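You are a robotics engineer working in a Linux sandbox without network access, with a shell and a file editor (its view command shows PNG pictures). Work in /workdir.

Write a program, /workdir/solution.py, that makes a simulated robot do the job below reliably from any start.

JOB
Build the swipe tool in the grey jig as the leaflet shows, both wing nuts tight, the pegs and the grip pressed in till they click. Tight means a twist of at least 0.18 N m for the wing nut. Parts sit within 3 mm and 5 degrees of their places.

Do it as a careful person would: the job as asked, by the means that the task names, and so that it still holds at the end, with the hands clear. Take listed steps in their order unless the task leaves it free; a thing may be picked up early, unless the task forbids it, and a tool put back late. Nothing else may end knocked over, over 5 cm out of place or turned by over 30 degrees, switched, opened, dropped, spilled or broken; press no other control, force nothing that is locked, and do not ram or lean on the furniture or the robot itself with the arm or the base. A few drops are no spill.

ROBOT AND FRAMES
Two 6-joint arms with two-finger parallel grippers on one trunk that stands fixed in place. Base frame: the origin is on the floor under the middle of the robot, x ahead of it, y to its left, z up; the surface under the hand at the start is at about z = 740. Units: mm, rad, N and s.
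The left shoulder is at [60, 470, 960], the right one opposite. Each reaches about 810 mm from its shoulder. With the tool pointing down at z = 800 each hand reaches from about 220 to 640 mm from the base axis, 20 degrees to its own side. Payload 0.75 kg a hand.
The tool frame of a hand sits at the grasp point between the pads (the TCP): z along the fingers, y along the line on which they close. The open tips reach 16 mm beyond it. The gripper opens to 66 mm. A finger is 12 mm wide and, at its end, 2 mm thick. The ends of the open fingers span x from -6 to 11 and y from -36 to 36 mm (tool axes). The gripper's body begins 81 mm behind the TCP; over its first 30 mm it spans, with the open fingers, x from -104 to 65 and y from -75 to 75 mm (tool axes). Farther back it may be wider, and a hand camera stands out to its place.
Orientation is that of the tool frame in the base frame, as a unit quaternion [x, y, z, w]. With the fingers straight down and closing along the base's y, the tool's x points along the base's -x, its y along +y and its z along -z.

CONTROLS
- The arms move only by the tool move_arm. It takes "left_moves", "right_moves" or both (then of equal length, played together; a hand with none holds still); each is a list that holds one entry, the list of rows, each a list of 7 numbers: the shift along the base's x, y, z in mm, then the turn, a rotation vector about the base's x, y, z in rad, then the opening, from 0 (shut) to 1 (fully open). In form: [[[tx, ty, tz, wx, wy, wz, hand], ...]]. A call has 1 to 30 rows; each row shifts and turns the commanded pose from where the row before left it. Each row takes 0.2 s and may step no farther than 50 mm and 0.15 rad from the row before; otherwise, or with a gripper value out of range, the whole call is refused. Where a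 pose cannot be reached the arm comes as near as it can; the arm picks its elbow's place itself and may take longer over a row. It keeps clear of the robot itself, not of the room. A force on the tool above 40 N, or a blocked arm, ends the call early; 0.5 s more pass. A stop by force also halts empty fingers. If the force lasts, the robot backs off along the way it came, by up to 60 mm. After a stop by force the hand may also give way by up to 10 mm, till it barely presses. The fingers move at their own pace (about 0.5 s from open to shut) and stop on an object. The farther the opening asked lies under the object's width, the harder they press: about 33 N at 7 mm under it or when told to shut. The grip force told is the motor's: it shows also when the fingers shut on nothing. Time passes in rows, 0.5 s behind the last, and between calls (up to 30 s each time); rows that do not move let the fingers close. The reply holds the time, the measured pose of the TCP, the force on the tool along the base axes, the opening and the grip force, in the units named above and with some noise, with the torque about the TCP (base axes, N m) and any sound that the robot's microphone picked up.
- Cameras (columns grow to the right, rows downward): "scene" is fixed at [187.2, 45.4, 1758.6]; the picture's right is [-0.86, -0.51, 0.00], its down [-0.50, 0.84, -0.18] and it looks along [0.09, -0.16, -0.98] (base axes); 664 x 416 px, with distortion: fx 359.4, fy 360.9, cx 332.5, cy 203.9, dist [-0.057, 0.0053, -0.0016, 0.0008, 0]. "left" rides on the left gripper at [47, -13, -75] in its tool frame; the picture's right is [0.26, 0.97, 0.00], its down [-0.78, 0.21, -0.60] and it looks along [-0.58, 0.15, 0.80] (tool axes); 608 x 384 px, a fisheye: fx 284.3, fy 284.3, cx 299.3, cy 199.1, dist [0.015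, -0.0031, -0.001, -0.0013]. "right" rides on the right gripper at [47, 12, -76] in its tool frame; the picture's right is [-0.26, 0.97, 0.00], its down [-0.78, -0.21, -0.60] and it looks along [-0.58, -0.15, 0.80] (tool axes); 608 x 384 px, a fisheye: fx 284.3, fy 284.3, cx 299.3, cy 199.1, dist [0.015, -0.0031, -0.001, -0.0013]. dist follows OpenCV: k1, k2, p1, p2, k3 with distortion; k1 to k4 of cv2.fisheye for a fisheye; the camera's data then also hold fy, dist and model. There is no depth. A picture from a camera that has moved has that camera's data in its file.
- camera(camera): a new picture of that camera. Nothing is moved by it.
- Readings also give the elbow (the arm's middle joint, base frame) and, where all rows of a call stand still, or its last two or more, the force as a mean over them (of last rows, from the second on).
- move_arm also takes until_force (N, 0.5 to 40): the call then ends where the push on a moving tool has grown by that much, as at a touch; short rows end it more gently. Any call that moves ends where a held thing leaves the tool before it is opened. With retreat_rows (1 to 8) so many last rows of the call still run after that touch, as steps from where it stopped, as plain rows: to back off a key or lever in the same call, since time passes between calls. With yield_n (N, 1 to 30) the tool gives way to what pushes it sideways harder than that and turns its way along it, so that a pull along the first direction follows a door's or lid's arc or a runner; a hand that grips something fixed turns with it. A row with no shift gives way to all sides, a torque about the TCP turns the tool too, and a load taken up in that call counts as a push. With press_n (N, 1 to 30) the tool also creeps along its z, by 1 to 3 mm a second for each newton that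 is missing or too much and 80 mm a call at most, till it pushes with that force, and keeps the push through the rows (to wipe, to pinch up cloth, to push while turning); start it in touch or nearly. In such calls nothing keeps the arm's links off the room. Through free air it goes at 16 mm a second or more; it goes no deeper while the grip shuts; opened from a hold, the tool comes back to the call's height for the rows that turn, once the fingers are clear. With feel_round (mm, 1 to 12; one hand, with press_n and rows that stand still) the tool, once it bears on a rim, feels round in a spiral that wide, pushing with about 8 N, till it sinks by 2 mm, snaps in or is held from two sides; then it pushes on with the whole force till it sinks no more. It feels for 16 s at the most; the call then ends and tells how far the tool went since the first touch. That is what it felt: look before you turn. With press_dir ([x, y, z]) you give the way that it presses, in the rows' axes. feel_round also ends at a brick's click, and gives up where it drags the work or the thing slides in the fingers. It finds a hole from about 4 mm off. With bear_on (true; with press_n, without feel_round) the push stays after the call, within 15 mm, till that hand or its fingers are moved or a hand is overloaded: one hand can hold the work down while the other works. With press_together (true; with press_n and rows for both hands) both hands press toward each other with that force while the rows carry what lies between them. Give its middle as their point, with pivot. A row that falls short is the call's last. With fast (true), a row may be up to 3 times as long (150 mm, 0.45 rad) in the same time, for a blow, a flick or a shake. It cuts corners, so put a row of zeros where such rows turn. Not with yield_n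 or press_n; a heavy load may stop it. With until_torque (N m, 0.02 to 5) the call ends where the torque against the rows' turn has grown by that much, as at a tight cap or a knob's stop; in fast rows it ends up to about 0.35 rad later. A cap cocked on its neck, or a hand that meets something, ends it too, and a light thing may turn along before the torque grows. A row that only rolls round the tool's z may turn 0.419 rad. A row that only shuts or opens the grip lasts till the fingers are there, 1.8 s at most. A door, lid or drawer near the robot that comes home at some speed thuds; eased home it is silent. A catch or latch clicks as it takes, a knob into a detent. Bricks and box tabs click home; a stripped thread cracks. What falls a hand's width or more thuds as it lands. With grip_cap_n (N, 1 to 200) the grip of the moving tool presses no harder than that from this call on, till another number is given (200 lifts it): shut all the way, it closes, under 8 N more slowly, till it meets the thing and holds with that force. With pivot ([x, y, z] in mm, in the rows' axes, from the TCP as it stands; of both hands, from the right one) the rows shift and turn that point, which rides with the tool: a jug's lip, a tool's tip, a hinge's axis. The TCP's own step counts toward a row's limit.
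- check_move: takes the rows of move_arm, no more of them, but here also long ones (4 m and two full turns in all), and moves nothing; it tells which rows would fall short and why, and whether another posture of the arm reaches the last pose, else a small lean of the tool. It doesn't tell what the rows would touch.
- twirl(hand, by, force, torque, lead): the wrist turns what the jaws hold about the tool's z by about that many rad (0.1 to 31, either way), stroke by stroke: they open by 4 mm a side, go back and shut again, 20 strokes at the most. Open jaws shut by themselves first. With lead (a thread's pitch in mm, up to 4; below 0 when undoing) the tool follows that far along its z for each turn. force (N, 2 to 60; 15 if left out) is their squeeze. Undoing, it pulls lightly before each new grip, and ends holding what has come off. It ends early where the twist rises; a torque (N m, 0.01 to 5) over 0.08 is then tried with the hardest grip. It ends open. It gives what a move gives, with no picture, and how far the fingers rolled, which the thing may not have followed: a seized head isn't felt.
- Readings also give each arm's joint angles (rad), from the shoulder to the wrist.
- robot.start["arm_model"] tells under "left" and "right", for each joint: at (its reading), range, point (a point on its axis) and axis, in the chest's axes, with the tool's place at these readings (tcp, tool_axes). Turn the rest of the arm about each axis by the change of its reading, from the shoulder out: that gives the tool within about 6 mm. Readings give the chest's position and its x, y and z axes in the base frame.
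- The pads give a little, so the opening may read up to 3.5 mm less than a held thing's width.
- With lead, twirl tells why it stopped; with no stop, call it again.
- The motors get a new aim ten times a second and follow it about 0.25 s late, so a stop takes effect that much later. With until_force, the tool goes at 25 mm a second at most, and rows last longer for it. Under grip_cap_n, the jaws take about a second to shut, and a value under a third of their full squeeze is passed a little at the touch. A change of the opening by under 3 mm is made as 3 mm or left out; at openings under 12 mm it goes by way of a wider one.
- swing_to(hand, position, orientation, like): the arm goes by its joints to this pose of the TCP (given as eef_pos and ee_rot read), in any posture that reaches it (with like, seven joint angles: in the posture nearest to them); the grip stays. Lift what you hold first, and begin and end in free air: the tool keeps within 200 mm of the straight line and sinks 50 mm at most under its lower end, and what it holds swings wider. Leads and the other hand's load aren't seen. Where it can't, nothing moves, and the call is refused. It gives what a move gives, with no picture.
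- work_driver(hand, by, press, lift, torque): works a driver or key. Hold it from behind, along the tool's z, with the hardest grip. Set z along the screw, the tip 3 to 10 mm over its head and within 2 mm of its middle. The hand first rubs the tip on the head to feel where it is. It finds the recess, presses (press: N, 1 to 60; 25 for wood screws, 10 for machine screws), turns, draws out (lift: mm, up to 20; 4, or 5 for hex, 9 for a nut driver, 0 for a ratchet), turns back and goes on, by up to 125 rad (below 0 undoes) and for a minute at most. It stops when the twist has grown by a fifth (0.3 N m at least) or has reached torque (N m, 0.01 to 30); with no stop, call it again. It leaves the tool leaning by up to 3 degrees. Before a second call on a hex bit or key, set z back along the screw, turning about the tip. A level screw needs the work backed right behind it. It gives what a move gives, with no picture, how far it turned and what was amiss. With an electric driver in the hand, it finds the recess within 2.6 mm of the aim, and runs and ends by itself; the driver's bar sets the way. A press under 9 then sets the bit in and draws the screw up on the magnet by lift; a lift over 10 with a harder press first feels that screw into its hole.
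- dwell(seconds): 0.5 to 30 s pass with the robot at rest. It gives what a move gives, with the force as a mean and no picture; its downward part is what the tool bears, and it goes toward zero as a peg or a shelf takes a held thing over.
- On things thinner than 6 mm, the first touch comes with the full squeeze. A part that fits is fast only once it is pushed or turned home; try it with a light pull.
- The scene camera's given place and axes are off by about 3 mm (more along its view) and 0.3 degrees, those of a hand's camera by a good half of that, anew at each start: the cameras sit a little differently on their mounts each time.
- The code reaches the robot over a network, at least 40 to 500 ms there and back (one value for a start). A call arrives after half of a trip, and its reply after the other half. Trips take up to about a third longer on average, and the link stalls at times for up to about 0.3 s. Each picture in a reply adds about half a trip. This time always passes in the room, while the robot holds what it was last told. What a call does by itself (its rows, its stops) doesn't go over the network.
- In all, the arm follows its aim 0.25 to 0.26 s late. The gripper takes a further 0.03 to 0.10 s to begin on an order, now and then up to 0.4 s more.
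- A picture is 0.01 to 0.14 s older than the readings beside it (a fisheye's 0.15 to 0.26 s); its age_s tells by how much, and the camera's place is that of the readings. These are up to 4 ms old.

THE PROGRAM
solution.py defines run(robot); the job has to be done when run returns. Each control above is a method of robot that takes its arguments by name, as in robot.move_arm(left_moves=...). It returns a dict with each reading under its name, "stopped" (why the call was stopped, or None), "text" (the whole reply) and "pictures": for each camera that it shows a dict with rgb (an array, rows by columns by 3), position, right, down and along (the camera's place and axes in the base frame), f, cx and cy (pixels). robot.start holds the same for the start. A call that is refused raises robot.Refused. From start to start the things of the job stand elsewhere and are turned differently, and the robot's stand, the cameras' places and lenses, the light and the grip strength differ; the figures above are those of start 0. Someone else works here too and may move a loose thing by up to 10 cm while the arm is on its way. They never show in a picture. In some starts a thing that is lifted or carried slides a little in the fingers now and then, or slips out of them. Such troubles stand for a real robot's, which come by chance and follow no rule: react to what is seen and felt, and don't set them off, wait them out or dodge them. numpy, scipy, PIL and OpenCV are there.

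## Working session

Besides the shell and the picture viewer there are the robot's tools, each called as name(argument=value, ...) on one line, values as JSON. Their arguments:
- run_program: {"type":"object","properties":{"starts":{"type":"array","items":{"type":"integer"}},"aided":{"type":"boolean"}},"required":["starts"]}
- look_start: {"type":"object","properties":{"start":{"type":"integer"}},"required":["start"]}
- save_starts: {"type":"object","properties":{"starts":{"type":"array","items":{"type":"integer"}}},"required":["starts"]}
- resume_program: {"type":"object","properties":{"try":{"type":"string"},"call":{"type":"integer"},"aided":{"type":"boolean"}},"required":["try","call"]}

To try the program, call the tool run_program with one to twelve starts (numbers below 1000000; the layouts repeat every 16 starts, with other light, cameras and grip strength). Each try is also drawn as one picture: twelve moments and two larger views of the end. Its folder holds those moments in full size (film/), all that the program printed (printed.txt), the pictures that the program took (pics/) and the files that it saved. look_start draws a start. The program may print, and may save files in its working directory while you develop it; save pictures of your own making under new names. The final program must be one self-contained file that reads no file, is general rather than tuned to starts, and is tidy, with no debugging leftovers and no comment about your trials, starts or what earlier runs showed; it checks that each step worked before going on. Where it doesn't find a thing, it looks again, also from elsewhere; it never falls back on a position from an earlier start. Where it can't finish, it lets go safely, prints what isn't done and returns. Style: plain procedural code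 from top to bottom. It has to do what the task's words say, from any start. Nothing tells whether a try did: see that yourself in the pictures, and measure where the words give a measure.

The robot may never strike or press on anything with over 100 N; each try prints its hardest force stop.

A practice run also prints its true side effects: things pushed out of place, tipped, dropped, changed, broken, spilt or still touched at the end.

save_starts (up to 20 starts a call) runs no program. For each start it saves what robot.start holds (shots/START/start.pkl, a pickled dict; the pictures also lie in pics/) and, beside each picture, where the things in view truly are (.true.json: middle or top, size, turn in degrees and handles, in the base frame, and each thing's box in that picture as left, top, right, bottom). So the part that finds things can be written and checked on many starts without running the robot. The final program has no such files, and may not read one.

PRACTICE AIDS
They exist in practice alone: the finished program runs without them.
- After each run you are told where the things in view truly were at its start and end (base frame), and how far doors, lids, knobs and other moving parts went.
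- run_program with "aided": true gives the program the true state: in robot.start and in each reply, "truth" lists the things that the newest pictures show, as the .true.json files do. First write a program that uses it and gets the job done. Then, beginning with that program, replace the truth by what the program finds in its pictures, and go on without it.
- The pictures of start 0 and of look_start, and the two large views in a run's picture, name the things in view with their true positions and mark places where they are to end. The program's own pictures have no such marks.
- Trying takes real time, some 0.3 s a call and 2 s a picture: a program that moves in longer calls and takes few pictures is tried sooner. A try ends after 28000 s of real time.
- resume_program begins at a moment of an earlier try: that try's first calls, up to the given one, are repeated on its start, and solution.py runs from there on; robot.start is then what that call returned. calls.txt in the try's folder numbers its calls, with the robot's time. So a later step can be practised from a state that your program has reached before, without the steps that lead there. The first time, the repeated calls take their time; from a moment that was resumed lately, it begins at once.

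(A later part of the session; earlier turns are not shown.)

```bash
cd /workdir/dev; cat src/65_plan.py src/70_carry.py src/75_insert.py src/80_nut.py src/90_main.py
```

```text
# ---------------------------------------------------------------- planning a part's way to its seat

def hold_costs(arm, part, places, grasps, room, graze=0.0):
    """Cost of holding the part at each place by each grasp, with the fingers opened by so much room."""
    tools = places[:, None] @ grasps.poses
    openings = np.tile(np.minimum(grasps.widths + room, FULL_OPEN), len(places))
    comfort = ease(arm, tools.reshape(-1, 4, 4), openings, obstacles(part)).reshape(tools.shape[:2])
    cost = 3 / (1 + comfort.clip(0)) - 2 * comfort.clip(None, 0) + 3 * abs(tools[..., 2, 1])
    cost += 4 * (1 + tools[..., 2, 2]) ** 2
    for T in world.misses:
        cost += 4 * np.exp(-(((tools - T) * (2, 2, 2, 0.07)) ** 2).sum((2, 3)))
    return np.where(comfort > -graze, cost, np.inf)


def either_hand(part, *question):
    return np.array([hold_costs(arm, part, *question) for arm in world.arms])


def best_few(grasps, costs, count):
    """The grasps of least cost for either hand, and those costs."""
    few = costs.min((0, 1)).argsort()[:np.clip((costs.min((0, 1)) < 100).sum(), 1, count)]
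    return Record(poses=grasps.poses[few], widths=grasps.widths[few]), costs[..., few]


def grounded(kind, T):
    """An attitude as a pose that has the kind's middle over the origin, and its lowest point at zero."""
    return shift(*-apply(T, kind.middle)[:2], -apply(T, kind.points)[:, 2].min()) @ T


def staging_spots(part, attitude):
    """Free spots to lay the part down between two grasps: on the jig, or on the table round it."""
    spots = [(x, y, PLATE_TOP) for x in (-70, -100) for y in (-62, 62)] + [(x, y, JIG_FOOT) for x in (-120, -40) for y in (-170, 170)]
    if np.ptp(part.kind.points[:, 1]) > 100:
        spots.append((-90, 0, 0))
    spots = jig_pose() @ np.array([shift(*spot) @ spin(Z, yaw) for spot in spots for yaw in range(0, 360, 15)])
    places = spots @ grounded(part.kind, attitude)
    points = part.kind.shape.edges[::4, :3] @ places[:, :3, :3].swapaxes(1, 2) + places[:, None, :3, 3]
    room = distance(points + 6 * Z, obstacles(part)).min(1)
    return spots[room >= min(5, room.max())]


def staging_places(part, attitude):
    return staging_spots(part, attitude) @ grounded(part.kind, attitude)


def loose_grasps(part):
    """Grasps from any side and at any depth, which leave it to the part to settle between the pads."""
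    points, middle, axes = apply(part.pose, part.kind.points), apply(part.pose, part.kind.middle), part.pose[:3, :3].T
    low, top, rows = points[:, 2].min(), points[:, 2].max(), []
    for skew in range(0, 360, 10):
        heading = bearing(axes[abs(axes[:, 2]).argmin()]) + skew
        along, across = turn(Z, heading).T[:2]
        width, length = 2 * abs((points - middle) @ across).max(), np.ptp(points @ along)
        rows += [(inv(part.pose) @ reaching(middle + side * along, heading, lean, middle[2] - level), width,
                  2 + abs(wrap(skew, 90)) / 15 + abs(lean) / 30 + abs(side) / 5 + max(level + 6 - (low + top) / 2, 0) / 2
                  + 100 * (width > 60))
                 for lean in range(-40, 51, 10) for side in length * np.array([0, -0.2, 0.2, -0.4, 0.4])
                 for level in np.arange(low + 0.8, max(top - 7, low + 1), 3.5) if width < 60 or skew == 0]
    return make_grasps(rows)


def slants(places):
    """Cost of each place's slant, against the most upright one."""
    slant = np.linalg.norm(places[:, 2, :2], axis=1, keepdims=True)
    return 40 * (slant - slant.min())


def best_place(arm, places):
    """The place that suits the way in which the arm's part now sits in the fingers."""
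    grasp = make_grasps([(inv(arm.held.in_hand), arm.width, 0)])
    costs = hold_costs(arm, arm.held, places, grasp, 6, 2) + slants(places)
    if costs.min() == np.inf:
        raise Failed(f"the {arm.held.kind.name} sits badly in the fingers")
    return places[costs.argmin()]


def cheapest(costs, places, grasps, **marks):
    """The move of least cost from a table by arm, place and grasp."""
    a, place, g = np.unravel_index(costs.argmin(), costs.shape)
    return Record(cost=costs.min(), arm=world.arms[a], place=places[place], grasp=grasps.poses[g], width=grasps.widths[g], **marks)


def plan(part, goals):
    """Next move: straight to a goal if one grasp serves for it, else to a place from where one does."""
    kind = part.kind
    start = either_hand(part, part.pose[None], kind.grasps, 10, 1) + kind.grasps.costs
    if kind is NUT_KIND and part.pose[2, 2] < 0.8:
        start += np.inf  # a lying nut rolls between the pads, so it is stood up first
    finish = either_hand(part, goals, kind.grasps, 6) + slants(goals)
    moves = [cheapest(start + finish, goals, kind.grasps, final=True, loose=False)]
    if moves[0].cost > 5:
        loose = loose_grasps(part)
        takes = [(*best_few(kind.grasps, start, 300), False),
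                 (*best_few(loose, either_hand(part, part.pose[None], loose, 6, 4) + loose.costs, 80), True)]
        last, finish = best_few(kind.grasps, finish.min(1, keepdims=True) + kind.grasps.costs, 30)
        for attitude, tips, toll in ((kind.rests[0], kind.tips, 2.5), (part.pose, [0], 7)):
            spots = staging_spots(part, attitude)
            onward = (either_hand(part, spots @ grounded(kind, attitude), last, 10, 1) + finish).min((0, 2)).clip(0, 15)
            for tip in tips:
                places = spots @ grounded(kind, spin(Y, tip) @ attitude)
                moves += [cheapest(start + either_hand(part, places, grasps, 10, 2) + onward[:, None] + abs(tip) / 25 + toll,
                                   places, grasps, final=False, loose=is_loose) for grasps, start, is_loose in takes]
    move = min(moves, key=lambda move: move.cost)
    if move.cost > 100:
        raise Failed(f"no hand can take the {kind.name} where it lies")
    return move
# ---------------------------------------------------------------- picking up and putting down

HOVER = 16.0


def doubt(T, across, up, tilt, yaw):
    """Own-frame covariance of a pose from its spreads in the base frame (mm, degrees)."""
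    back = np.kron(np.eye(2), T[:3, :3].T)
    return back @ np.diag(np.r_[across, across, up, np.radians([tilt, tilt, yaw])] ** 2) @ back.T


def way_out(T):
    """Upwards within the plane of the pads."""
    return unit(Z - T[2, 1] * T[:3, 1])


def back_out(arm, height=35):
    T = tool(arm)
    drive(arm, line(arm, T, shift(*way_out(T) * height) @ T, 12), learn=False)


def see_in_hand(arm):
    """Fits the held part in the hand's own picture: as it was grasped, unless it has clearly slid."""
    part, view = arm.held, look(arm)
    guess, about_pads = view.tool @ part.grasped, adjoint(inv(part.grasped) @ shift(*PAD))
    spread, wobble = about_pads * (0.7, 0.5, 0.7, 0.015, 0.04, 0.015), 0.15 if part.kind is NUT_KIND else 0.015
    found = judge([view], part.shape, fit([view], part.shape, guess, spread @ spread.T))
    swing = 0.1 if part.kind.long else 0.2
    slid = search([view], part.shape, guess[None], about_pads * (2.5, 0.4, 2.5, wobble, swing, wobble), 6000)
    report_hand(part, view, found, slid)  # DBG
    if slid.merit > 1.2 * found.merit + 0.25:
        found, part.grasped = slid, inv(view.tool) @ slid.pose
    part.in_hand = inv(view.tool) @ found.pose


def grasp(part, move):
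    """Closes the fingers on the part, after a last look at it from just above."""
    arm, up = move.arm, way_out(part.pose @ move.grasp)
    world.misses.append(part.pose @ move.grasp)
    set_fingers(arm, move.width + (7 if move.loose else 11))
    travel(arm, shift(*up * (HOVER + 14)) @ part.pose @ move.grasp)
    land(arm, shift(*up * HOVER) @ part.pose @ move.grasp, tolerance=2, tries=2)
    view = look(arm)
    found = judge([view], part.shape, fit([view], part.shape, part.pose, doubt(part.pose, 0.8, 0.5, 1, 1.5)))
    report_hover(part, view, found)  # DBG
    if found.match < 0.04:
        raise Failed(f"the {part.kind.name} is not where it was")
    part.pose = found.pose
    T = part.pose @ move.grasp
    land(arm, shift(*up * HOVER) @ T, tolerance=0.8, tries=4)
    afloat = np.clip(distance(apply(part.pose, part.kind.points), obstacles(part)).min(), 0, 2)
    sink(arm, (tool(arm) - T)[:3, 3] @ up + (0.5 if part.kind.long else 1.5 + afloat - move.loose / 2), 8, up)
    print('   at grasp', gap(tool(arm), T) * [1, 1, 1, 57, 57, 57])  # DBG
    width = set_fingers(arm, 0, part.kind.force, rows=7)
    print('   width', width, 'of', round(move.width, 1))  # DBG
    if width < 1 or not move.loose and not -4.5 < width - move.width < 2:
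        raise Failed(f"the fingers have not got the {part.kind.name} properly")
    world.misses.pop()
    part.grasped, part.holder, arm.held = inv(tool(arm)) @ part.pose, arm, part
    part.grasped[1, 3] = inv(move.grasp)[1, 3]
    part.in_hand = part.grasped


def take(part, goals):
    """Picks the part up for its next move towards the goals."""
    move = plan(part, goals)
    if move.arm is not part.seen_by and locate(part, move.arm):
        move = plan(part, goals)
    report_plan(part, move)  # DBG
    grasp(part, move)
    back_out(move.arm)
    if not move.loose:
        see_in_hand(move.arm)
    return move


def let_go(arm):
    part = arm.held
    if part:
        part.pose, part.holder, arm.held = plain(part.kind, where(part)), None, None
    set_fingers(arm, arm.width + 11)
    back_out(arm)


def put_down(arm, place):
    part = arm.held
    T = place @ inv(part.in_hand)
    travel(arm, raised(T, 30))
    land(arm, raised(T, 10), tolerance=1.5, tries=3)
    sink(arm, (where(part) - place)[2, 3])
    print('   put', gap(where(part), place) * [1, 1, 1, 57, 57, 57])  # DBG
    let_go(arm)


def recover():
    """After a mishap: lays down what is still held, and gets the hands open and up."""
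    for arm in world.arms:
        part = arm.held
        send(arm, [arm.command] * 4)
        if part and arm.width > 1 and not any(seat.kind is part.kind and engaged(part, seat) for seat in SEATS):
            try:
                back_out(arm)
                put_down(arm, best_place(arm, staging_places(part, where(part))))
            except Failed:
                let_go(arm)
        elif not arm.parked:
            let_go(arm)
# ---------------------------------------------------------------- getting a part into its seat

NUDGES = ((0, 0), (0, 0), (0.9, 0), (-0.9, 0), (0, 0.8), (0, -0.8), (1.8, 0), (-1.8, 0))


def push(arm, seat):
    """Presses the held part straight down, ever harder, unless it stands on a rim; then takes the load off."""
    part, base, fix, heard = arm.held, arm.command, np.zeros(3), ""
    start, pads = where(part)[:3, 3], apply(tool(arm), PAD)
    give = jacobian(arm, pads)[2] / JOINT_STIFFNESS
    for force in range(4, 41, 4):
        heard += send(arm, [nominal_pose(arm, nominal_angles(arm, shift(*fix) @ base) - force * give)] * 2)
        moved, load = where(part)[:3, 3] - start, np.linalg.norm(world.reply[arm.name + "_wrist_force"])
        fix = np.r_[fix[:2] - 0.5 * moved[:2], moved[2]]
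        report_push(arm, seat, force, heard)  # DBG
        if force >= 16 and height(part, seat) > seat.entry - 1 or force >= 28 and "snap" in heard or load > 33:
            break
    central = np.linalg.norm((pads - start)[:2]) < 8
    part.fast = central and height(part, seat) < 1.5
    send(arm, [shift(*fix) @ base] * 2)


def line_up(arm, seat, nudge):
    """Brings the held part to just above its seat; the nudge counts along and across the camera's view."""
    def over(room):
        return paddle_pose() @ raised(goal, seat.entry + room - seat.release) @ inv(part.in_hand)

    part, goal = arm.held, inv(paddle_pose()) @ best_place(arm, paddle_pose() @ seat.goals)
    travel(arm, over(20))
    see_in_hand(arm)
    tip = apply(part.in_hand, (0, 0, -seat.entry * seat.snaps))
    land(arm, over(6), tip, 1, tries=3)
    see_in_hand(arm)
    sight = bearing((where(part) - tool(arm) @ lens_in_hand(arm))[:3, 3])
    error = land(arm, shift(*turn(Z, sight) @ (*nudge, 0)) @ over(2.5), tip, 0.4, tries=20)
    report_over(arm, seat, nudge, error)  # DBG


def insert(arm, seat):
    """Lowers the held part onto its studs or presses it into its holes, and lets go."""
    part = arm.held
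    for nudge in NUDGES:
        line_up(arm, seat, nudge)
        free = feel_down(arm, height(part, seat) - seat.entry + (1 if seat.snaps else 5))
        if seat.snaps:
            push(arm, seat)
        see_in_hand(arm)
        report_over(arm, seat, 'down', 0)  # DBG
        if (free or seat.snaps) and height(part, seat) < seat.entry - 3:
            if not seat.snaps:
                sink(arm, max(height(part, seat) - seat.release, 0) + 1)
            report_over(arm, seat, 'release', 0)  # DBG
            return let_go(arm)
        back_out(arm, 20)
    raise Failed(f"the {seat.name} does not go in")
# ---------------------------------------------------------------- tightening a wing nut

FORK, FORK_LEAD = 21.0, 45.0
SNUG, TIGHT = 0.1, 0.33


def on_stud(seat, height, yaw=0):
    return paddle_pose() @ shift(*seat.place[:2, 3], height) @ spin(Z, yaw)


def orbits(part, seat):
    """For each arm and slant: tool poses all round the hand's own axis, with the half-open fingers like a fork
    astride the nut, and how far the wrist can roll on from each."""
    found, things = [], obstacles(part)
    for arm in world.arms:
        heading = outward(arm, middle(part)) - bearing(paddle_pose()[:, 0])
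        for lean, aside in [(0, 0)] + [(lean, aside) for lean in range(4, 37, 4) for aside in (-30, 0, 30)]:
            R = facing(heading + aside, lean)
            grasps = pose(R, 12 * Z - R @ Z * (FINGERTIP[2] - 2.5)) @ spins(5)
            tools = paddle_pose() @ seat.place @ grasps
            angles, fine = angles_for(arm, tools), ease(arm, tools, FORK, things) > 2.5
            onward = fine & np.roll(fine, -1) & (abs(angles - np.roll(angles, -1, 0)).max(1) < 0.3)
            found.append(Record(arm=arm, grasps=grasps, cost=2 * lean + 150 * max(0.9 - angles[0, 2], 0) ** 2,
                                spans=5 * np.array([np.r_[np.roll(onward, -k), False].argmin() for k in range(72)])))
    return found


def plan_stroke(part, options, wanted):
    """The cheapest stroke that turns the nut about as far as wanted. The lead is the angle between the closing line
    and the wings: the fingers come down between the wings, and meet them when the lead has shrunk."""
    best = Record(worth=-np.inf)
    for option in options:
        leads = (bearing(option.grasps[:, :2, 1].T) - bearing((inv(paddle_pose()) @ part.pose)[:, 1])) % 180
        progress = np.minimum(option.spans + FORK_LEAD - leads, wanted)
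        worth = 80 * progress / wanted - option.cost - 0.3 * abs(leads - 85) - 25 * (option.arm is not part.seen_by)
        worth[(abs(leads - 90) > 25) | (progress < 40)] = -np.inf
        k = worth.argmax()
        if worth[k] > best.worth:
            idle = leads[k] - FORK_LEAD
            best = Record(worth=worth[k], arm=option.arm, grasp=option.grasps[k], idle=idle, span=idle + progress[k])
    if best.worth == -np.inf:
        raise Failed("no hand can turn the wing nut any farther")
    return best


def twist(arm):
    """Torque against the wrist's roll."""
    return -np.array(world.reply[arm.name + "_torque"]) @ tool(arm)[:3, 2]


def turn_nut(part, seat, stroke, snug):
    """One stroke, cut short when the nut gets snug, or tight; returns the torque and the nut's expected turn.
    The fingers stand beside the wrist's axis, so for the last strokes they are centred where they will bear."""
    arm, left = stroke.arm, height(part, seat) - seat.place[2, 3]
    beside = turn(Z, stroke.idle + 20) @ (FINGERTIP * X) * snug
    T = on_stud(seat, seat.place[2, 3] + max(left - 2, 0)) @ stroke.grasp @ shift(*-beside)
    up = way_out(T)
    set_fingers(arm, FORK)
    travel(arm, shift(*up * 26) @ T)
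    land(arm, shift(*up * 13) @ T, tolerance=0.6 if snug else 1.0, tries=8)
    sink(arm, (tool(arm) - T)[:3, 3] @ up, 5, up)
    turned, torques, torque = 0, [], 0
    while turned < stroke.span and torque < (TIGHT if snug else SNUG):
        step = min(6 if snug else 12 if left < 1.8 else 24, stroke.span - turned)
        send(arm, [arm.command @ spin(Z, step)] * 3)
        turned += step
        torques.append(twist(arm))
        torque = torques[-1] - np.median(torques[:3] if snug else torques)
        if snug: report_load(arm, T, torques)  # DBG
    report_stroke(stroke, turned, torques, T)  # DBG
    send(arm, [arm.command @ spin(Z, -15)] * 2)
    back_out(arm, 24)
    part.seen_by = arm
    return torque, max(turned - stroke.idle, 0)


def see_nut(part, seat, turned):
    """Finds how the nut stands after a turn by about so much; returns how far it has truly turned."""
    unsettle_paddle()
    view, before = look(part.seen_by), bearing((inv(paddle_pose()) @ part.pose)[:, 0])
    guesses = on_stud(seat, height(part, seat) - turned / 360) @ spins(15)[:12]
    found = search([view], NUT, guesses, np.diag([0.5, 0.5, 0.5, 0.005, 0.005, 0.12]), 1500)
    yaw = bearing((inv(paddle_pose()) @ found.pose)[:, 0])
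    report_nut(part, view, found, turned, before)  # DBG
    if found.match < 0.07:
        raise Failed("the wing nut is not to be seen on its stud")
    turned += wrap(before - yaw - turned, 180)
    part.pose = on_stud(seat, max(height(part, seat) - turned / 360, seat.place[2, 3]), yaw)
    return turned


def tighten(part, seat):
    """Turns the nut stroke by stroke, until it has twice held against the torque."""
    options, torque = orbits(part, seat), 0
    for _ in range(40):
        was_tight, snug = torque >= TIGHT, torque >= SNUG
        torque, turned = turn_nut(part, seat, plan_stroke(part, options, 70 if snug else 270), snug)
        turned = see_nut(part, seat, turned)
        if was_tight and torque >= TIGHT and abs(turned) < 25:
            part.fast = True
            return
    raise Failed("the wing nut does not get tight")
# ---------------------------------------------------------------- the job

def clear_the_way():
    """Moves one small part from where the sheet would shut it in; tells whether none is left there."""
    for part in world.parts:
        if not part.kind.long and distance(apply(part.pose, part.kind.points), [(SHEET, paddle_pose())]).min() < 35:
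            part = confirm(part)
            move = take(part, staging_places(part, part.kind.rests[0]))
            put_down(move.arm, move.place)
            return False
    return True


def fill(seat):
    """Looks how far a seat's part has got and takes it one step farther; tells whether it is home."""
    loose = [part for part in world.parts if part.kind is seat.kind and not part.seat]
    target = apply(paddle_pose(), seat.place[:3, 3])
    part = confirm(min(loose, key=lambda part: np.linalg.norm(middle(part) - target))) if loose else hunt(seat.kind)
    report_state(part, seat)  # DBG
    home = part.fast and height(part, seat) < seat.place[2, 3] + 1.8
    if not engaged(part, seat):
        part.fast = False
        move = take(part, paddle_pose() @ seat.goals)
        if move.final:
            insert(move.arm, seat)
        else:
            put_down(move.arm, move.place)
    elif seat.snaps and not home:
        move = plan(part, part.pose[None])
        grasp(part, move)
        push(move.arm, seat)
        let_go(move.arm)
    elif seat.kind is NUT_KIND and not home:
        tighten(part, seat)
    else:
        yaw = bearing((inv(paddle_pose()) @ part.pose)[:, 0]) if seat.kind is NUT_KIND else 0
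        part.seat, part.pose = seat, paddle_pose() @ seat.place @ spin(Z, yaw)
    return part.seat is seat


def persist(step, *arguments):
    """Repeats a step until it tells that it is done, tidying up after each mishap."""
    world.misses, mishaps, untidy = [], 0, False
    for _ in range(24):
        try:
            if untidy:
                recover()
            untidy = False
            if step(*arguments):
                return
        except Failed as trouble:
            mishaps, untidy = mishaps + 1, True
            if mishaps > 9:
                raise
            print(f"Trying again: {trouble}.")
    raise Failed("a part keeps coming to lie wrongly")


def run(robot):
    vars(world).update(robot=robot, jig_found=False, parts=[], furniture=[], views=[], misses=[])
    start_calibration()
    world.arms = [make_arm(name, index, robot.start) for index, name in enumerate(("left", "right"))]
    try:
        for arm in world.arms:
            calibrate_arm(arm)
        pin_jig()
        take_stock()
        persist(clear_the_way)
        for seat in SEATS:
            persist(fill, seat)
        print("The swipe tool is built.")
    except (Failed, robot.Refused) as trouble:
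        undone = [seat.name for seat in SEATS if not any(part.seat is seat for part in world.parts)]
        print(f"Given up: {trouble}. Not done: {', '.join(undone)}.")
    try:
        recover()
        for arm in world.arms:
            park(arm)
    except (Failed, robot.Refused) as trouble:
        print(f"The hands may not be clear: {trouble}.")
```

```bash
cd /workdir/dev; cat dbg.py exp/common.py exp/full.py build.py tr.py show.py nut_boss_version.txt; ls /workdir /workdir/dev /workdir/tries 2>/dev/null | head -100
```

```text
import pickle, time, json, base64, zlib
np.set_printoptions(precision=2, suppress=True, linewidth=200)
TRACE, VIEWS = [], []
say = print
vars(world).update(jig_found=False, parts=[], furniture=[], views=[], misses=[])
def debug_to_file():
    global print
    f = open('debug.txt', 'w')
    print = lambda *a: say(*a, file=f, flush=True)
def trace(arm, rows, reply):
    TRACE.append(dict(arm=arm.name, rows=rows, command=arm.command.copy(), aim=arm.aim.copy(), way=arm.way.copy(), droop=arm.droop.copy(), play=arm.play.copy(),
                      reading=arm.reading.copy(), tool=tool(arm), reply={k: v for k, v in reply.items() if k != 'pictures'}))
def keep(view):
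    d = {k: v for k, v in vars(view).items() if k not in ('arm', 'rgb', 'covers', 'fields')}
    d.update(name=view.arm.name, jpg=cv2.imencode('.png', view.rgb.astype(np.uint8))[1], paddle=paddle_pose(), call=len(TRACE), tag=getattr(world, 'tag', ''))
    view.index = len(VIEWS)
    VIEWS.append(d)
def dump():
    st = dict(state=world.state, covariance=world.covariance, arms=[{k: v for k, v in vars(a).items() if k != 'held'} for a in world.arms], things=getattr(world, 'things', None), jig=jig_pose())
    pickle.dump(dict(trace=TRACE, views=VIEWS, **st), open('log.pkl', 'wb'))
def load_view(d):
    v = Record(**d); v.rgb = cv2.imdecode(d['jpg'], 1); v.covers = []; v.fields = {}
    if hasattr(v, 'focal'): v.lens = np.r_[v.focal, v.centre, v.lens[:4][::-1]].tolist()
    return v
def canvas(view, s=2):
    return cv2.resize(view.rgb[..., ::-1].clip(0, 255).astype(np.uint8), None, fx=s, fy=s, interpolation=cv2.INTER_CUBIC)
def dots(im, uv, s=2, col=(0, 255, 0), r=10):
    for p in (uv + .5) * s - .5:
        if np.abs(p).max() < 9000: cv2.circle(im, (int(round(p[0] * 16)), int(round(p[1] * 16))), r, col, -1, cv2.LINE_AA, 4)
    return im
def overlay(view, items, s=2, im=None):
    im = canvas(view, s) if im is None else im
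    for k, (shape, T) in enumerate(items):
        dots(im, edge_geometry(view, T, visible_edges(view, shape, T))[0], s, [(0, 255, 0), (255, 0, 255), (255, 255, 0), (0, 0, 255)][k % 4])
    return im
def crop(im, view, point, s, half):
    c = ((pixels(view, np.array(point, float)) + .5) * s).astype(int)
    return cv2.getRectSubPix(im, (2 * half, 2 * half), (float(c[0]) - .5, float(c[1]) - .5))
def tile(ims, cols):
    ims = list(ims)
    while len(ims) % cols: ims.append(ims[0] * 0)
    return np.vstack([np.hstack(ims[k:k + cols]) for k in range(0, len(ims), cols)])
SHAPES = lambda: {'swipe sheet': SHEET, 'rubber strip': RUBBER, 'clamp bar': BAR, 'wing nut': NUT, 'guide peg': PEG, 'teal grip': GRIP}
def truth_map(things, J):
    c = ([t['centre'] for t in things if t['name'] == 'swipe paddle'] + [J[:3, 3] - (67.5, 0, 0)])[0]
    return J @ shift(-(round((c[0] + 67.5 - 445.5) / 50) * 50 + 445.5), -(round((c[1] - 25) / 50) * 50 + 25), -761)
def truth_pose(t, M):
    T, n, tilt = M @ pose(turn(Z, t['yaw']), t['centre']), t['name'], t.get('tilt', 0)
    if n == 'swipe sheet': return T @ spin(Z, 90) @ shift(-16, 0, -1)
    if n == 'rubber strip': return T @ spin(Z, 90) @ shift(0, 0, -1.5)
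    if n == 'clamp bar': return T @ spin(Z, 90) @ shift(0, 0, -3)
    if n == 'wing nut': return T @ spin(X, tilt) @ spin(Z, 90) @ shift(0, 0, -9)
    if n == 'guide peg': return T @ spin(Y, tilt) @ shift(0, 0, -8)
    if n == 'teal grip': return T @ spin(Z, 90) @ shift(0, 0, -3)
    return T
TRUE_NAME = {'sheet': 'swipe sheet', 'rubber strip': 'rubber strip', 'clamp bar': 'clamp bar', 'wing nut': 'wing nut', 'peg': 'guide peg', 'grip': 'teal grip'}
DEG = np.array([1, 1, 1, 57.3, 57.3, 57.3])
def vec(v, n=1): return '[' + ' '.join(f'{x:.{n}f}' for x in v) + ']'
def true_of(part, T=None):
    things = [t for t in getattr(world.robot, 'truth', []) if t['name'] == TRUE_NAME[part.kind.name]]
    if not things: return ''
    if getattr(world, 'things', None) is None: world.things = list(world.robot.seen.values())
    m = apply(where(part) if T is None else T, part.kind.middle); M = truth_map(world.things, jig_pose())
    t = min(things, key=lambda t: np.linalg.norm(apply(M, t['centre']) - m))
    return f"true{vec(apply(M, t['centre']) - m, 0)} tilt {t.get('tilt')}"
def stamp(): return f"#{world.robot.calls} v{len(VIEWS) - 1}"
def mark(part, view, T): VIEWS[view.index].setdefault('fits', []).append((TRUE_NAME[part.kind.name], T))
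def spot(part): return vec(apply(inv(paddle_pose()), middle(part)), 0)
def report_locate(part, best, views):
    for v in views: mark(part, v, best.pose)
    print(stamp(), 'locate', part.kind.name, part.seen_by.name[0], spot(part), 'n', len(views), f'match {best.match:.2f} merit {best.merit:.1f} moved', vec(apply(best.pose, part.kind.middle) - middle(part), 0), f'tilt {angle(plain(part.kind, best.pose)[:3, 2], Z):.0f}', true_of(part, best.pose))
def report_state(part, seat):
    world.tag = seat.name
    print(stamp(), '==', seat.name, spot(part), 'engaged' if engaged(part, seat) else 'loose', f'h {height(part, seat):.1f}' if engaged(part, seat) else '', 'fast' * part.fast)
def report_plan(part, m):
    lean = lambda T: round(angle((T @ m.grasp)[:3, 2], -Z))
    print(stamp(), 'plan', m.arm.name[0], f'cost {m.cost:.1f}', 'loose' * m.loose, f'lean {lean(part.pose)}>{lean(m.place)}', 'at', vec(apply(m.grasp, PAD), 0), 'final' if m.final else 'stage ' + vec(apply(inv(paddle_pose()) @ m.place, part.kind.middle), 0))
def report_hover(part, view, f):
    mark(part, view, f.pose)
    print(stamp(), f'  hover share {f.share:.2f} match {f.match:.2f}', vec(gap(f.pose, part.pose) * DEG), true_of(part, f.pose))
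def report_hand(part, view, f, slid):
    took = slid.merit > 1.2 * f.merit + 0.25; mark(part, view, f.pose); mark(part, view, slid.pose)
    own = lambda T: vec(gap(inv(view.tool) @ T, part.grasped) * DEG)
    print(stamp(), f'  hand {f.share:.2f} {f.match:.2f} {f.merit:.1f}', own(f.pose), f'SLID {slid.merit:.1f} {own(slid.pose)}' if took else f'({slid.merit:.1f})', 'cal' * bool(view.calibrated), true_of(part, (slid if took else f).pose))
def report_over(arm, seat, nudge, error):
    part = arm.held; r = inv(paddle_pose()) @ where(part)
    print(stamp(), f'  over {nudge} err {error:.1f}', vec(r[:3, 3] - (*seat.place[:2, 3], 0)), f'tilt {angle(r[:3, 2], Z):.1f} yaw {wrap(bearing(r[:, 0]), 180):.1f} F', vec(world.reply[arm.name + '_wrist_force'], 0), true_of(part))
def report_push(arm, seat, force, heard):
    r = inv(paddle_pose()) @ where(arm.held)
    print(f'     push {force}', vec(r[:3, 3] - seat.place[:3, 3]), vec(world.reply[arm.name + '_wrist_force'], 0), 'snap' * heard.count('snap'))
def true_paddle():
    for t in getattr(world.robot, 'truth', []):
        if t['name'] == 'swipe paddle': return f"P{t['centre']} {t['yaw']} {t.get('tilt')}"
    return ''
def report_load(arm, T, torques):
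    if torques[-1] - torques[0] > 0.1 and 'truth' in world.robot.start and LOOK_LOADED: world.robot.camera(camera=arm.name)
    print('       ', f'{torques[-1]:.2f}', vec(world.reply[arm.name + '_torque'], 2), vec(world.reply[arm.name + '_wrist_force'], 0), vec(gap(tool(arm), T)[:3]), arm.width, true_paddle(), [t['yaw'] for t in getattr(world.robot, 'truth', []) if t['name'] == 'wing nut'])
LOOK_LOADED = True
def report_stroke(s, turned, torques, T):
    point = FINGERTIP[2] * Z
    print(stamp(), f'  stroke {s.arm.name[0]} lean {angle(s.grasp[:3, 2], -Z):.0f} q2 {s.arm.reading[2]:.2f} idle {s.idle:.0f} span {turned:.0f}/{s.span:.0f} w {s.arm.width} off', vec(apply(tool(s.arm), point) - apply(T, point)), 'tq', ' '.join(f'{100 * t:.0f}' for t in torques))
def report_nut(part, view, f, turned, before):
    mark(part, view, f.pose); r = inv(paddle_pose()) @ f.pose
    print(f'      nut match {f.match:.2f} z {r[2, 3]:.1f} turned {turned:.0f}{wrap(before - bearing(r[:, 0]) - turned, 180):+.0f}', 'cal' * bool(view.calibrated), true_of(part, f.pose))
class Counted:
    def __init__(self, robot, calls=0): self.r, self.calls, self.Refused, self.start = robot, calls, robot.Refused, robot.start; self.seen = {(t['name'], tuple(t.get('centre', ()))): t for t in robot.start.get('truth', [])}
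    def __getattr__(self, name):
        def call(**k):
            self.calls += 1
            reply = getattr(self.r, name)(**k)
            for t in reply.get('truth', []): self.seen[t['name'], tuple(t.get('centre', ()))] = t
            if 'truth' in reply: self.truth = reply['truth']
            return reply
        return call
def checkpoint(name):
    robot = world.robot; d = {k: v for k, v in vars(world).items() if k not in ('robot', 'reply', 'views', 'layers')}
    class P(pickle.Pickler):
        def persistent_id(self, o):
            if o is Record: return 'Record'
            if any(o is s for s in SEATS): return 'SEATS[%d]' % SEATS.index(o)
            if isinstance(o, Record) and (hasattr(o, 'solids') or hasattr(o, 'twins')):
                for k, v in globals().items():
                    if v is o and k.isupper(): return k
    with open(f'cp_{name}.pkl', 'wb') as f: P(f).dump(d)
    print(f'== checkpoint {name} call {robot.calls} t={world.reply["time_s"]} cpu={time.process_time():.0f}')
def restore(blob):
    import io
    class U(pickle.Unpickler):
        def persistent_load(self, k): return eval(k)
    vars(world).update(U(io.BytesIO(blob)).load())
def begin(robot):
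    world.robot, world.jig_found, world.parts, world.furniture = Counted(robot), False, [], []; world.views = []
    debug_to_file()
    if RESUME:
        restore(zlib.decompress(base64.b64decode(RESUME[0]))); world.robot.calls = RESUME[1]; world.reply = robot.start
        return world.arms
    start_calibration()
    world.arms = [make_arm(n, i, robot.start) for i, n in enumerate(('left', 'right'))]
    return world.arms
def guarded(f):
    import traceback
    def run(robot):
        try: f(robot)
        except Exception: say(traceback.format_exc())
        finally: dump()
    return run
KINDS={'swipe sheet': SHEET_KIND, 'rubber strip': RUBBER_KIND, 'clamp bar': BAR_KIND, 'wing nut': NUT_KIND, 'guide peg': PEG_KIND, 'teal grip': GRIP_KIND}
@guarded
def run(robot):
    begin(robot)
    try:
        if not RESUME:
            world.tag = 'cal'
            for arm in world.arms: calibrate_arm(arm)
            pin_jig(); world.tag = 'survey'; take_stock(); checkpoint('stock')
        if not any(p.seat for p in world.parts): persist(clear_the_way)
        for k, seat in enumerate(SEATS):
            if not any(p.seat is seat for p in world.parts):
                persist(fill, seat); checkpoint(f's{k}')
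        say('built', world.reply['time_s'], 'calls', world.robot.calls, 'views', len(VIEWS), 'cpu', round(time.process_time()))
    except (Failed, robot.Refused) as trouble:
        say('GIVEN UP', world.tag, trouble)
    recover()
    for arm in world.arms: park(arm)
import sys,glob,os,re
def resume():
    if len(sys.argv)<4: return 'RESUME = None'
    import zlib,base64
    folder=sorted(glob.glob('/workdir/runs/'+sys.argv[2]+'*'),key=len)[0]
    call=int(re.findall(r'== checkpoint %s call (\d+)'%sys.argv[3],open(folder+'/debug.txt').read())[-1])
    print('resume',os.path.basename(folder),'call',call)
    return 'RESUME = %r, %d'%(base64.b64encode(zlib.compress(open(folder+'/cp_%s.pkl'%sys.argv[3],'rb').read())).decode(),call)
def source(exp=None,final=False,upto='99'):
    d=os.path.dirname(os.path.abspath(__file__))
    parts=[open(f).read().strip('\n') for f in sorted(glob.glob(d+'/src/*.py')) if os.path.basename(f)[:2]<=upto]
    if not final: parts.insert(2,open(d+'/dbg.py').read())
    if exp: parts.append(resume());parts.append(open(d+'/exp/common.py').read());parts.append(open(d+'/exp/'+exp+'.py').read())
    s='\n\n\n'.join(parts)+'\n'
    if final: s=''.join(l for l in s.splitlines(True) if '# DBG' not in l)
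    return s
if __name__=='__main__':
    a=sys.argv[1] if len(sys.argv)>1 else None
    s=source(None,True) if a=='final' else source(a)
    compile(s,'solution.py','exec');open('/workdir/solution.py','w').write(s);print(len(s.splitlines()),'lines')
import sys,glob
exec(open('/workdir/dev/lib.py').read())
L=pickle.load(open(sorted(glob.glob('/workdir/runs/'+sys.argv[1]+'*'),key=len)[0]+'/log.pkl','rb'))
tr=L['trace']
for rng in sys.argv[2:]:
    v,a,b=map(int,rng.split(':')); c=L['views'][v]['call']; P=L['views'][v]['paddle']
    for k in range(c+a,c+b):
        t=tr[k]; r=t['reply']; n=t['arm']
        print(k,len(t['rows']),'pad',vec(apply(inv(P)@t['tool'],PAD)),'q',vec(t['reading'],1),'aim-',vec(1e3*(t['aim']-t['reading']),0),'dr',vec(1e3*t['droop'][:3],0),'pl',vec(1e3*(t['play']*t['way'])[:3],0),'F',vec(r[n+'_wrist_force'],0),r[n+'_width'],(r['stopped'] or '')[:9])
    print()
import sys,glob
exec(open('/workdir/dev/lib.py').read())
L=pickle.load(open(sorted(glob.glob('/workdir/runs/'+sys.argv[1]+'*'),key=len)[0]+'/log.pkl','rb'))
V=L['views']
if len(sys.argv)==2:
    print(' '.join(f"{k}:{v['name'][0]}/{v['tag']}" for k,v in enumerate(V)));sys.exit()
ks=eval('np.r_['+sys.argv[2]+']'); s=float(sys.argv[3]) if len(sys.argv)>3 else 1; half=int(sys.argv[4]) if len(sys.argv)>4 else 0
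world.parts=[];ims=[]
for k in ks:
    v=load_view(V[k]); v.covers=finger_covers(v); fits=V[k].get('fits',[])
    im=overlay(v,[(SHAPES()[n],T) for n,T in fits],s)
    if half:
        p=apply(v.paddle,eval(sys.argv[5])) if len(sys.argv)>5 else apply(fits[0][1],(0,0,6)) if fits else apply(v.paddle,(0,0,15))
        im=crop(im,v,p,s,half)
    cv2.putText(im,f"{k} {v.name[0]} {v.tag}",(4,16),0,.55,(0,255,255),1,cv2.LINE_AA); ims.append(im)
cv2.imwrite('/tmp/m.png',tile(ims,max(1,min(len(ims),1850//ims[0].shape[1]))))
# ---------------------------------------------------------------- tightening a wing nut

FORK, FORK_LEAD, BOSS_LEAD = 21.0, 45.0, 62.0
SEATING, SNUG, TIGHT = 0.1, 0.2, 0.42


def on_stud(seat, height, yaw=0):
    return paddle_pose() @ shift(*seat.place[:2, 3], height) @ spin(Z, yaw)


def orbit(arm, part, seat, grasps, opening, cost):
    """A full circle of tool poses round the nut, in steps of 5 degrees, and how far the arm gets from each."""
    tools, things = on_stud(seat, seat.place[2, 3]) @ grasps, obstacles(part)
    angles, fine = angles_for(arm, tools), ease(arm, tools, opening, things) > 2.5
    onward = fine & np.roll(fine, -1) & (abs(angles - np.roll(angles, -1, 0)).max(1) < 0.3)
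    spans = 5 * np.array([np.r_[np.roll(onward, -k), False].argmin() for k in range(72)])
    return Record(arm=arm, grasps=grasps, spans=spans, opening=opening, costs=cost + 150 * (0.9 - angles[:, 2]).clip(0) ** 2)


def fork_orbits(part, seat):
    """The hand rolls about its own axis, and the half-open fingers drive the wings before them."""
    found = []
    for arm in world.arms:
        heading = outward(arm, middle(part)) - bearing(paddle_pose()[:, 0])
        for lean, aside in [(0, 0)] + [(lean, aside) for lean in range(5, 36, 5) for aside in (-30, 0, 30)]:
            R = facing(heading + aside, lean)
            found.append(orbit(arm, part, seat, pose(R, 9.5 * Z - R @ (FINGERTIP[2] * Z)) @ spins(5), FORK, 2 * lean))
    return found


def boss_orbits(part, seat):
    """The fingers close on the boss and circle the stud, so that their sides bear on the wings."""
    return [orbit(arm, part, seat, spins(5)[-np.arange(72)] @ shift(0, 0, 7) @ spin(X, roll) @ grasp_at(5 * Z, 0, lean, 7.5),
                  27 + 0.3 * abs(roll), 2 * abs(roll) + 0.5 * abs(lean))
            for arm in world.arms for lean in range(-40, 41, 10) for roll in range(-24, 25, 8)]


def plan_stroke(part, orbits, contact, wanted):
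    """The cheapest stroke that turns the nut as far as wanted. The lead is the angle between the closing line and the
    wings: the fingers come down between them, and meet them when it has shrunk to the contact angle."""
    best = Record(worth=-np.inf)
    for each in orbits:
        leads = (bearing(each.grasps[:, :2, 1].T) - bearing((inv(paddle_pose()) @ part.pose)[:, 1])) % 180
        progress = np.minimum(each.spans + contact - leads, wanted)
        worth = 80 * progress / wanted - each.costs - 0.3 * abs(leads - 80) - 25 * (each.arm is not part.seen_by)
        worth[(leads < 63) | (leads > 117) | (progress < 15)] = -np.inf
        k = worth.argmax()
        if worth[k] > best.worth:
            best = Record(worth=worth[k], arm=each.arm, grasp=each.grasps[k], opening=each.opening, idle=leads[k] - contact,
                          span=progress[k] + leads[k] - contact)
    if best.worth == -np.inf:
        raise Failed("no hand can turn the wing nut any farther")
    return best


def come_down(stroke, T):
    arm, up = stroke.arm, way_out(T)
    set_fingers(arm, stroke.opening)
    travel(arm, shift(*up * 26) @ T)
    land(arm, shift(*up * 13) @ T, tolerance=0.9, tries=5)
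    sink(arm, (tool(arm) - T)[:3, 3] @ up, 5, up)


def torque_about(arm, axis):
    return np.array(world.reply[arm.name + "_torque"]) @ axis


def run_down(part, seat, stroke):
    """A stroke with loose fingers, cut short when the nut seats; returns whether it has, and the hand's turn."""
    arm, gap_left = stroke.arm, height(part, seat) - seat.place[2, 3]
    come_down(stroke, on_stud(seat, seat.place[2, 3] + max(gap_left - 2, 0)) @ stroke.grasp)
    turned, torques, seated = 0, [], False
    while turned < stroke.span and not seated:
        step = min(24 if gap_left > 1.8 else 12, stroke.span - turned)
        send(arm, [arm.command @ spin(Z, step)] * 2)
        turned += step
        torques.append(torque_about(arm, tool(arm)[:3, 2]))
        seated = torques[-1] > np.median(torques) + SEATING
    report_stroke(stroke, turned, torques, on_stud(seat, seat.place[2, 3] + max(gap_left - 2, 0)) @ stroke.grasp, 0 * Z)  # DBG
    send(arm, [arm.command @ spin(Z, -15)] * 2)
    return seated, turned


def pull_up(part, seat, stroke):
    """A stroke that holds the boss down, cut short when the nut is tight; returns the torque, and the hand's turn."""
    def tool_after(turned):
        return on_stud(seat, height(part, seat), -turned) @ stroke.grasp

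    arm, turned, torque = stroke.arm, 0, 0
    come_down(stroke, tool_after(0))
    if set_fingers(arm, 0, rows=5) < 7:
        raise Failed("the fingers have missed the wing nut")
    torques = []  # DBG
    while turned < stroke.span and torque < TIGHT and np.linalg.norm(gap(tool(arm), tool_after(turned))[:3]) < 6:
        turned = min(turned + 8, stroke.span)
        drive(arm, [aimed_off(arm, paddle_pose() @ shift(-0.7, 0, -2) @ inv(paddle_pose()) @ tool_after(turned))], learn=False)
        axis = tool(arm)[:3, 2]
        torque = (torque_about(arm, Z) - 0.1 + torque_about(arm, axis) / axis[2]) / 2
        torques.append(torque); print('       ', vec(world.reply[arm.name + '_torque'], 2), f'{torque_about(arm, axis):.2f}', vec(world.reply[arm.name + '_wrist_force'], 0), vec(gap(tool(arm), tool_after(turned)) * DEG), arm.width)  # DBG
    report_stroke(stroke, turned, torques, tool_after(turned), PAD)  # DBG
    set_fingers(arm, max(arm.width + 11, stroke.opening))
    return torque, turned


def see_nut(part, seat, stroke, turned):
    """Finds how the nut stands after the hand has turned by so much; returns how far the nut has turned."""
    back_out(stroke.arm, 24)
    unsettle_paddle()
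    view, before, turned = look(stroke.arm), bearing((inv(paddle_pose()) @ part.pose)[:, 0]), max(turned - stroke.idle, 0)
    guesses = on_stud(seat, height(part, seat) - turned / 360) @ spins(15)[:12]
    found = search([view], NUT, guesses, np.diag([0.5, 0.5, 0.5, 0.005, 0.005, 0.12]), 1500)
    yaw = bearing((inv(paddle_pose()) @ found.pose)[:, 0])
    report_nut(part, view, found, turned, before)  # DBG
    if found.match < 0.07:
        raise Failed("the wing nut is not to be seen on its stud")
    turned += wrap(before - yaw - turned, 180)
    part.pose, part.seen_by = on_stud(seat, max(height(part, seat) - turned / 360, seat.place[2, 3]), yaw), stroke.arm
    return turned


def tighten(part, seat):
    """Runs the nut down and pulls it up, stroke by stroke, until it has twice held against the torque."""
    forks, bosses, snug, torque = fork_orbits(part, seat), boss_orbits(part, seat), False, 0
    for _ in range(50):
        if snug:
            stroke, was_tight = plan_stroke(part, bosses, BOSS_LEAD, 45), torque >= TIGHT
            torque, turned = pull_up(part, seat, stroke)
            turned, snug = see_nut(part, seat, stroke, turned), torque > SNUG
            if was_tight and torque >= TIGHT and abs(turned) < 25:
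                part.fast = True
                return
        else:
            stroke = plan_stroke(part, forks, FORK_LEAD, 270)
            snug, turned = run_down(part, seat, stroke)
            see_nut(part, seat, stroke, turned)
    raise Failed("the wing nut does not get tight")
/workdir:
dev
pics
runs
shots
solution.py
start0

/workdir/dev:
base0.py
build.py
cam.py
data.py
dbg.py
edge0.py
exp
kin.py
lib.py
mont.py
nut_boss_version.txt
prof.py
refnut.py
refshape.py
show.py
simnut.py
simplan.py
src
sub.py
t1.py
t2.py
t3.py
tr.py
tsearch.py
tstock.py
views_004_start15.pkl
views_004_start3.pkl
```

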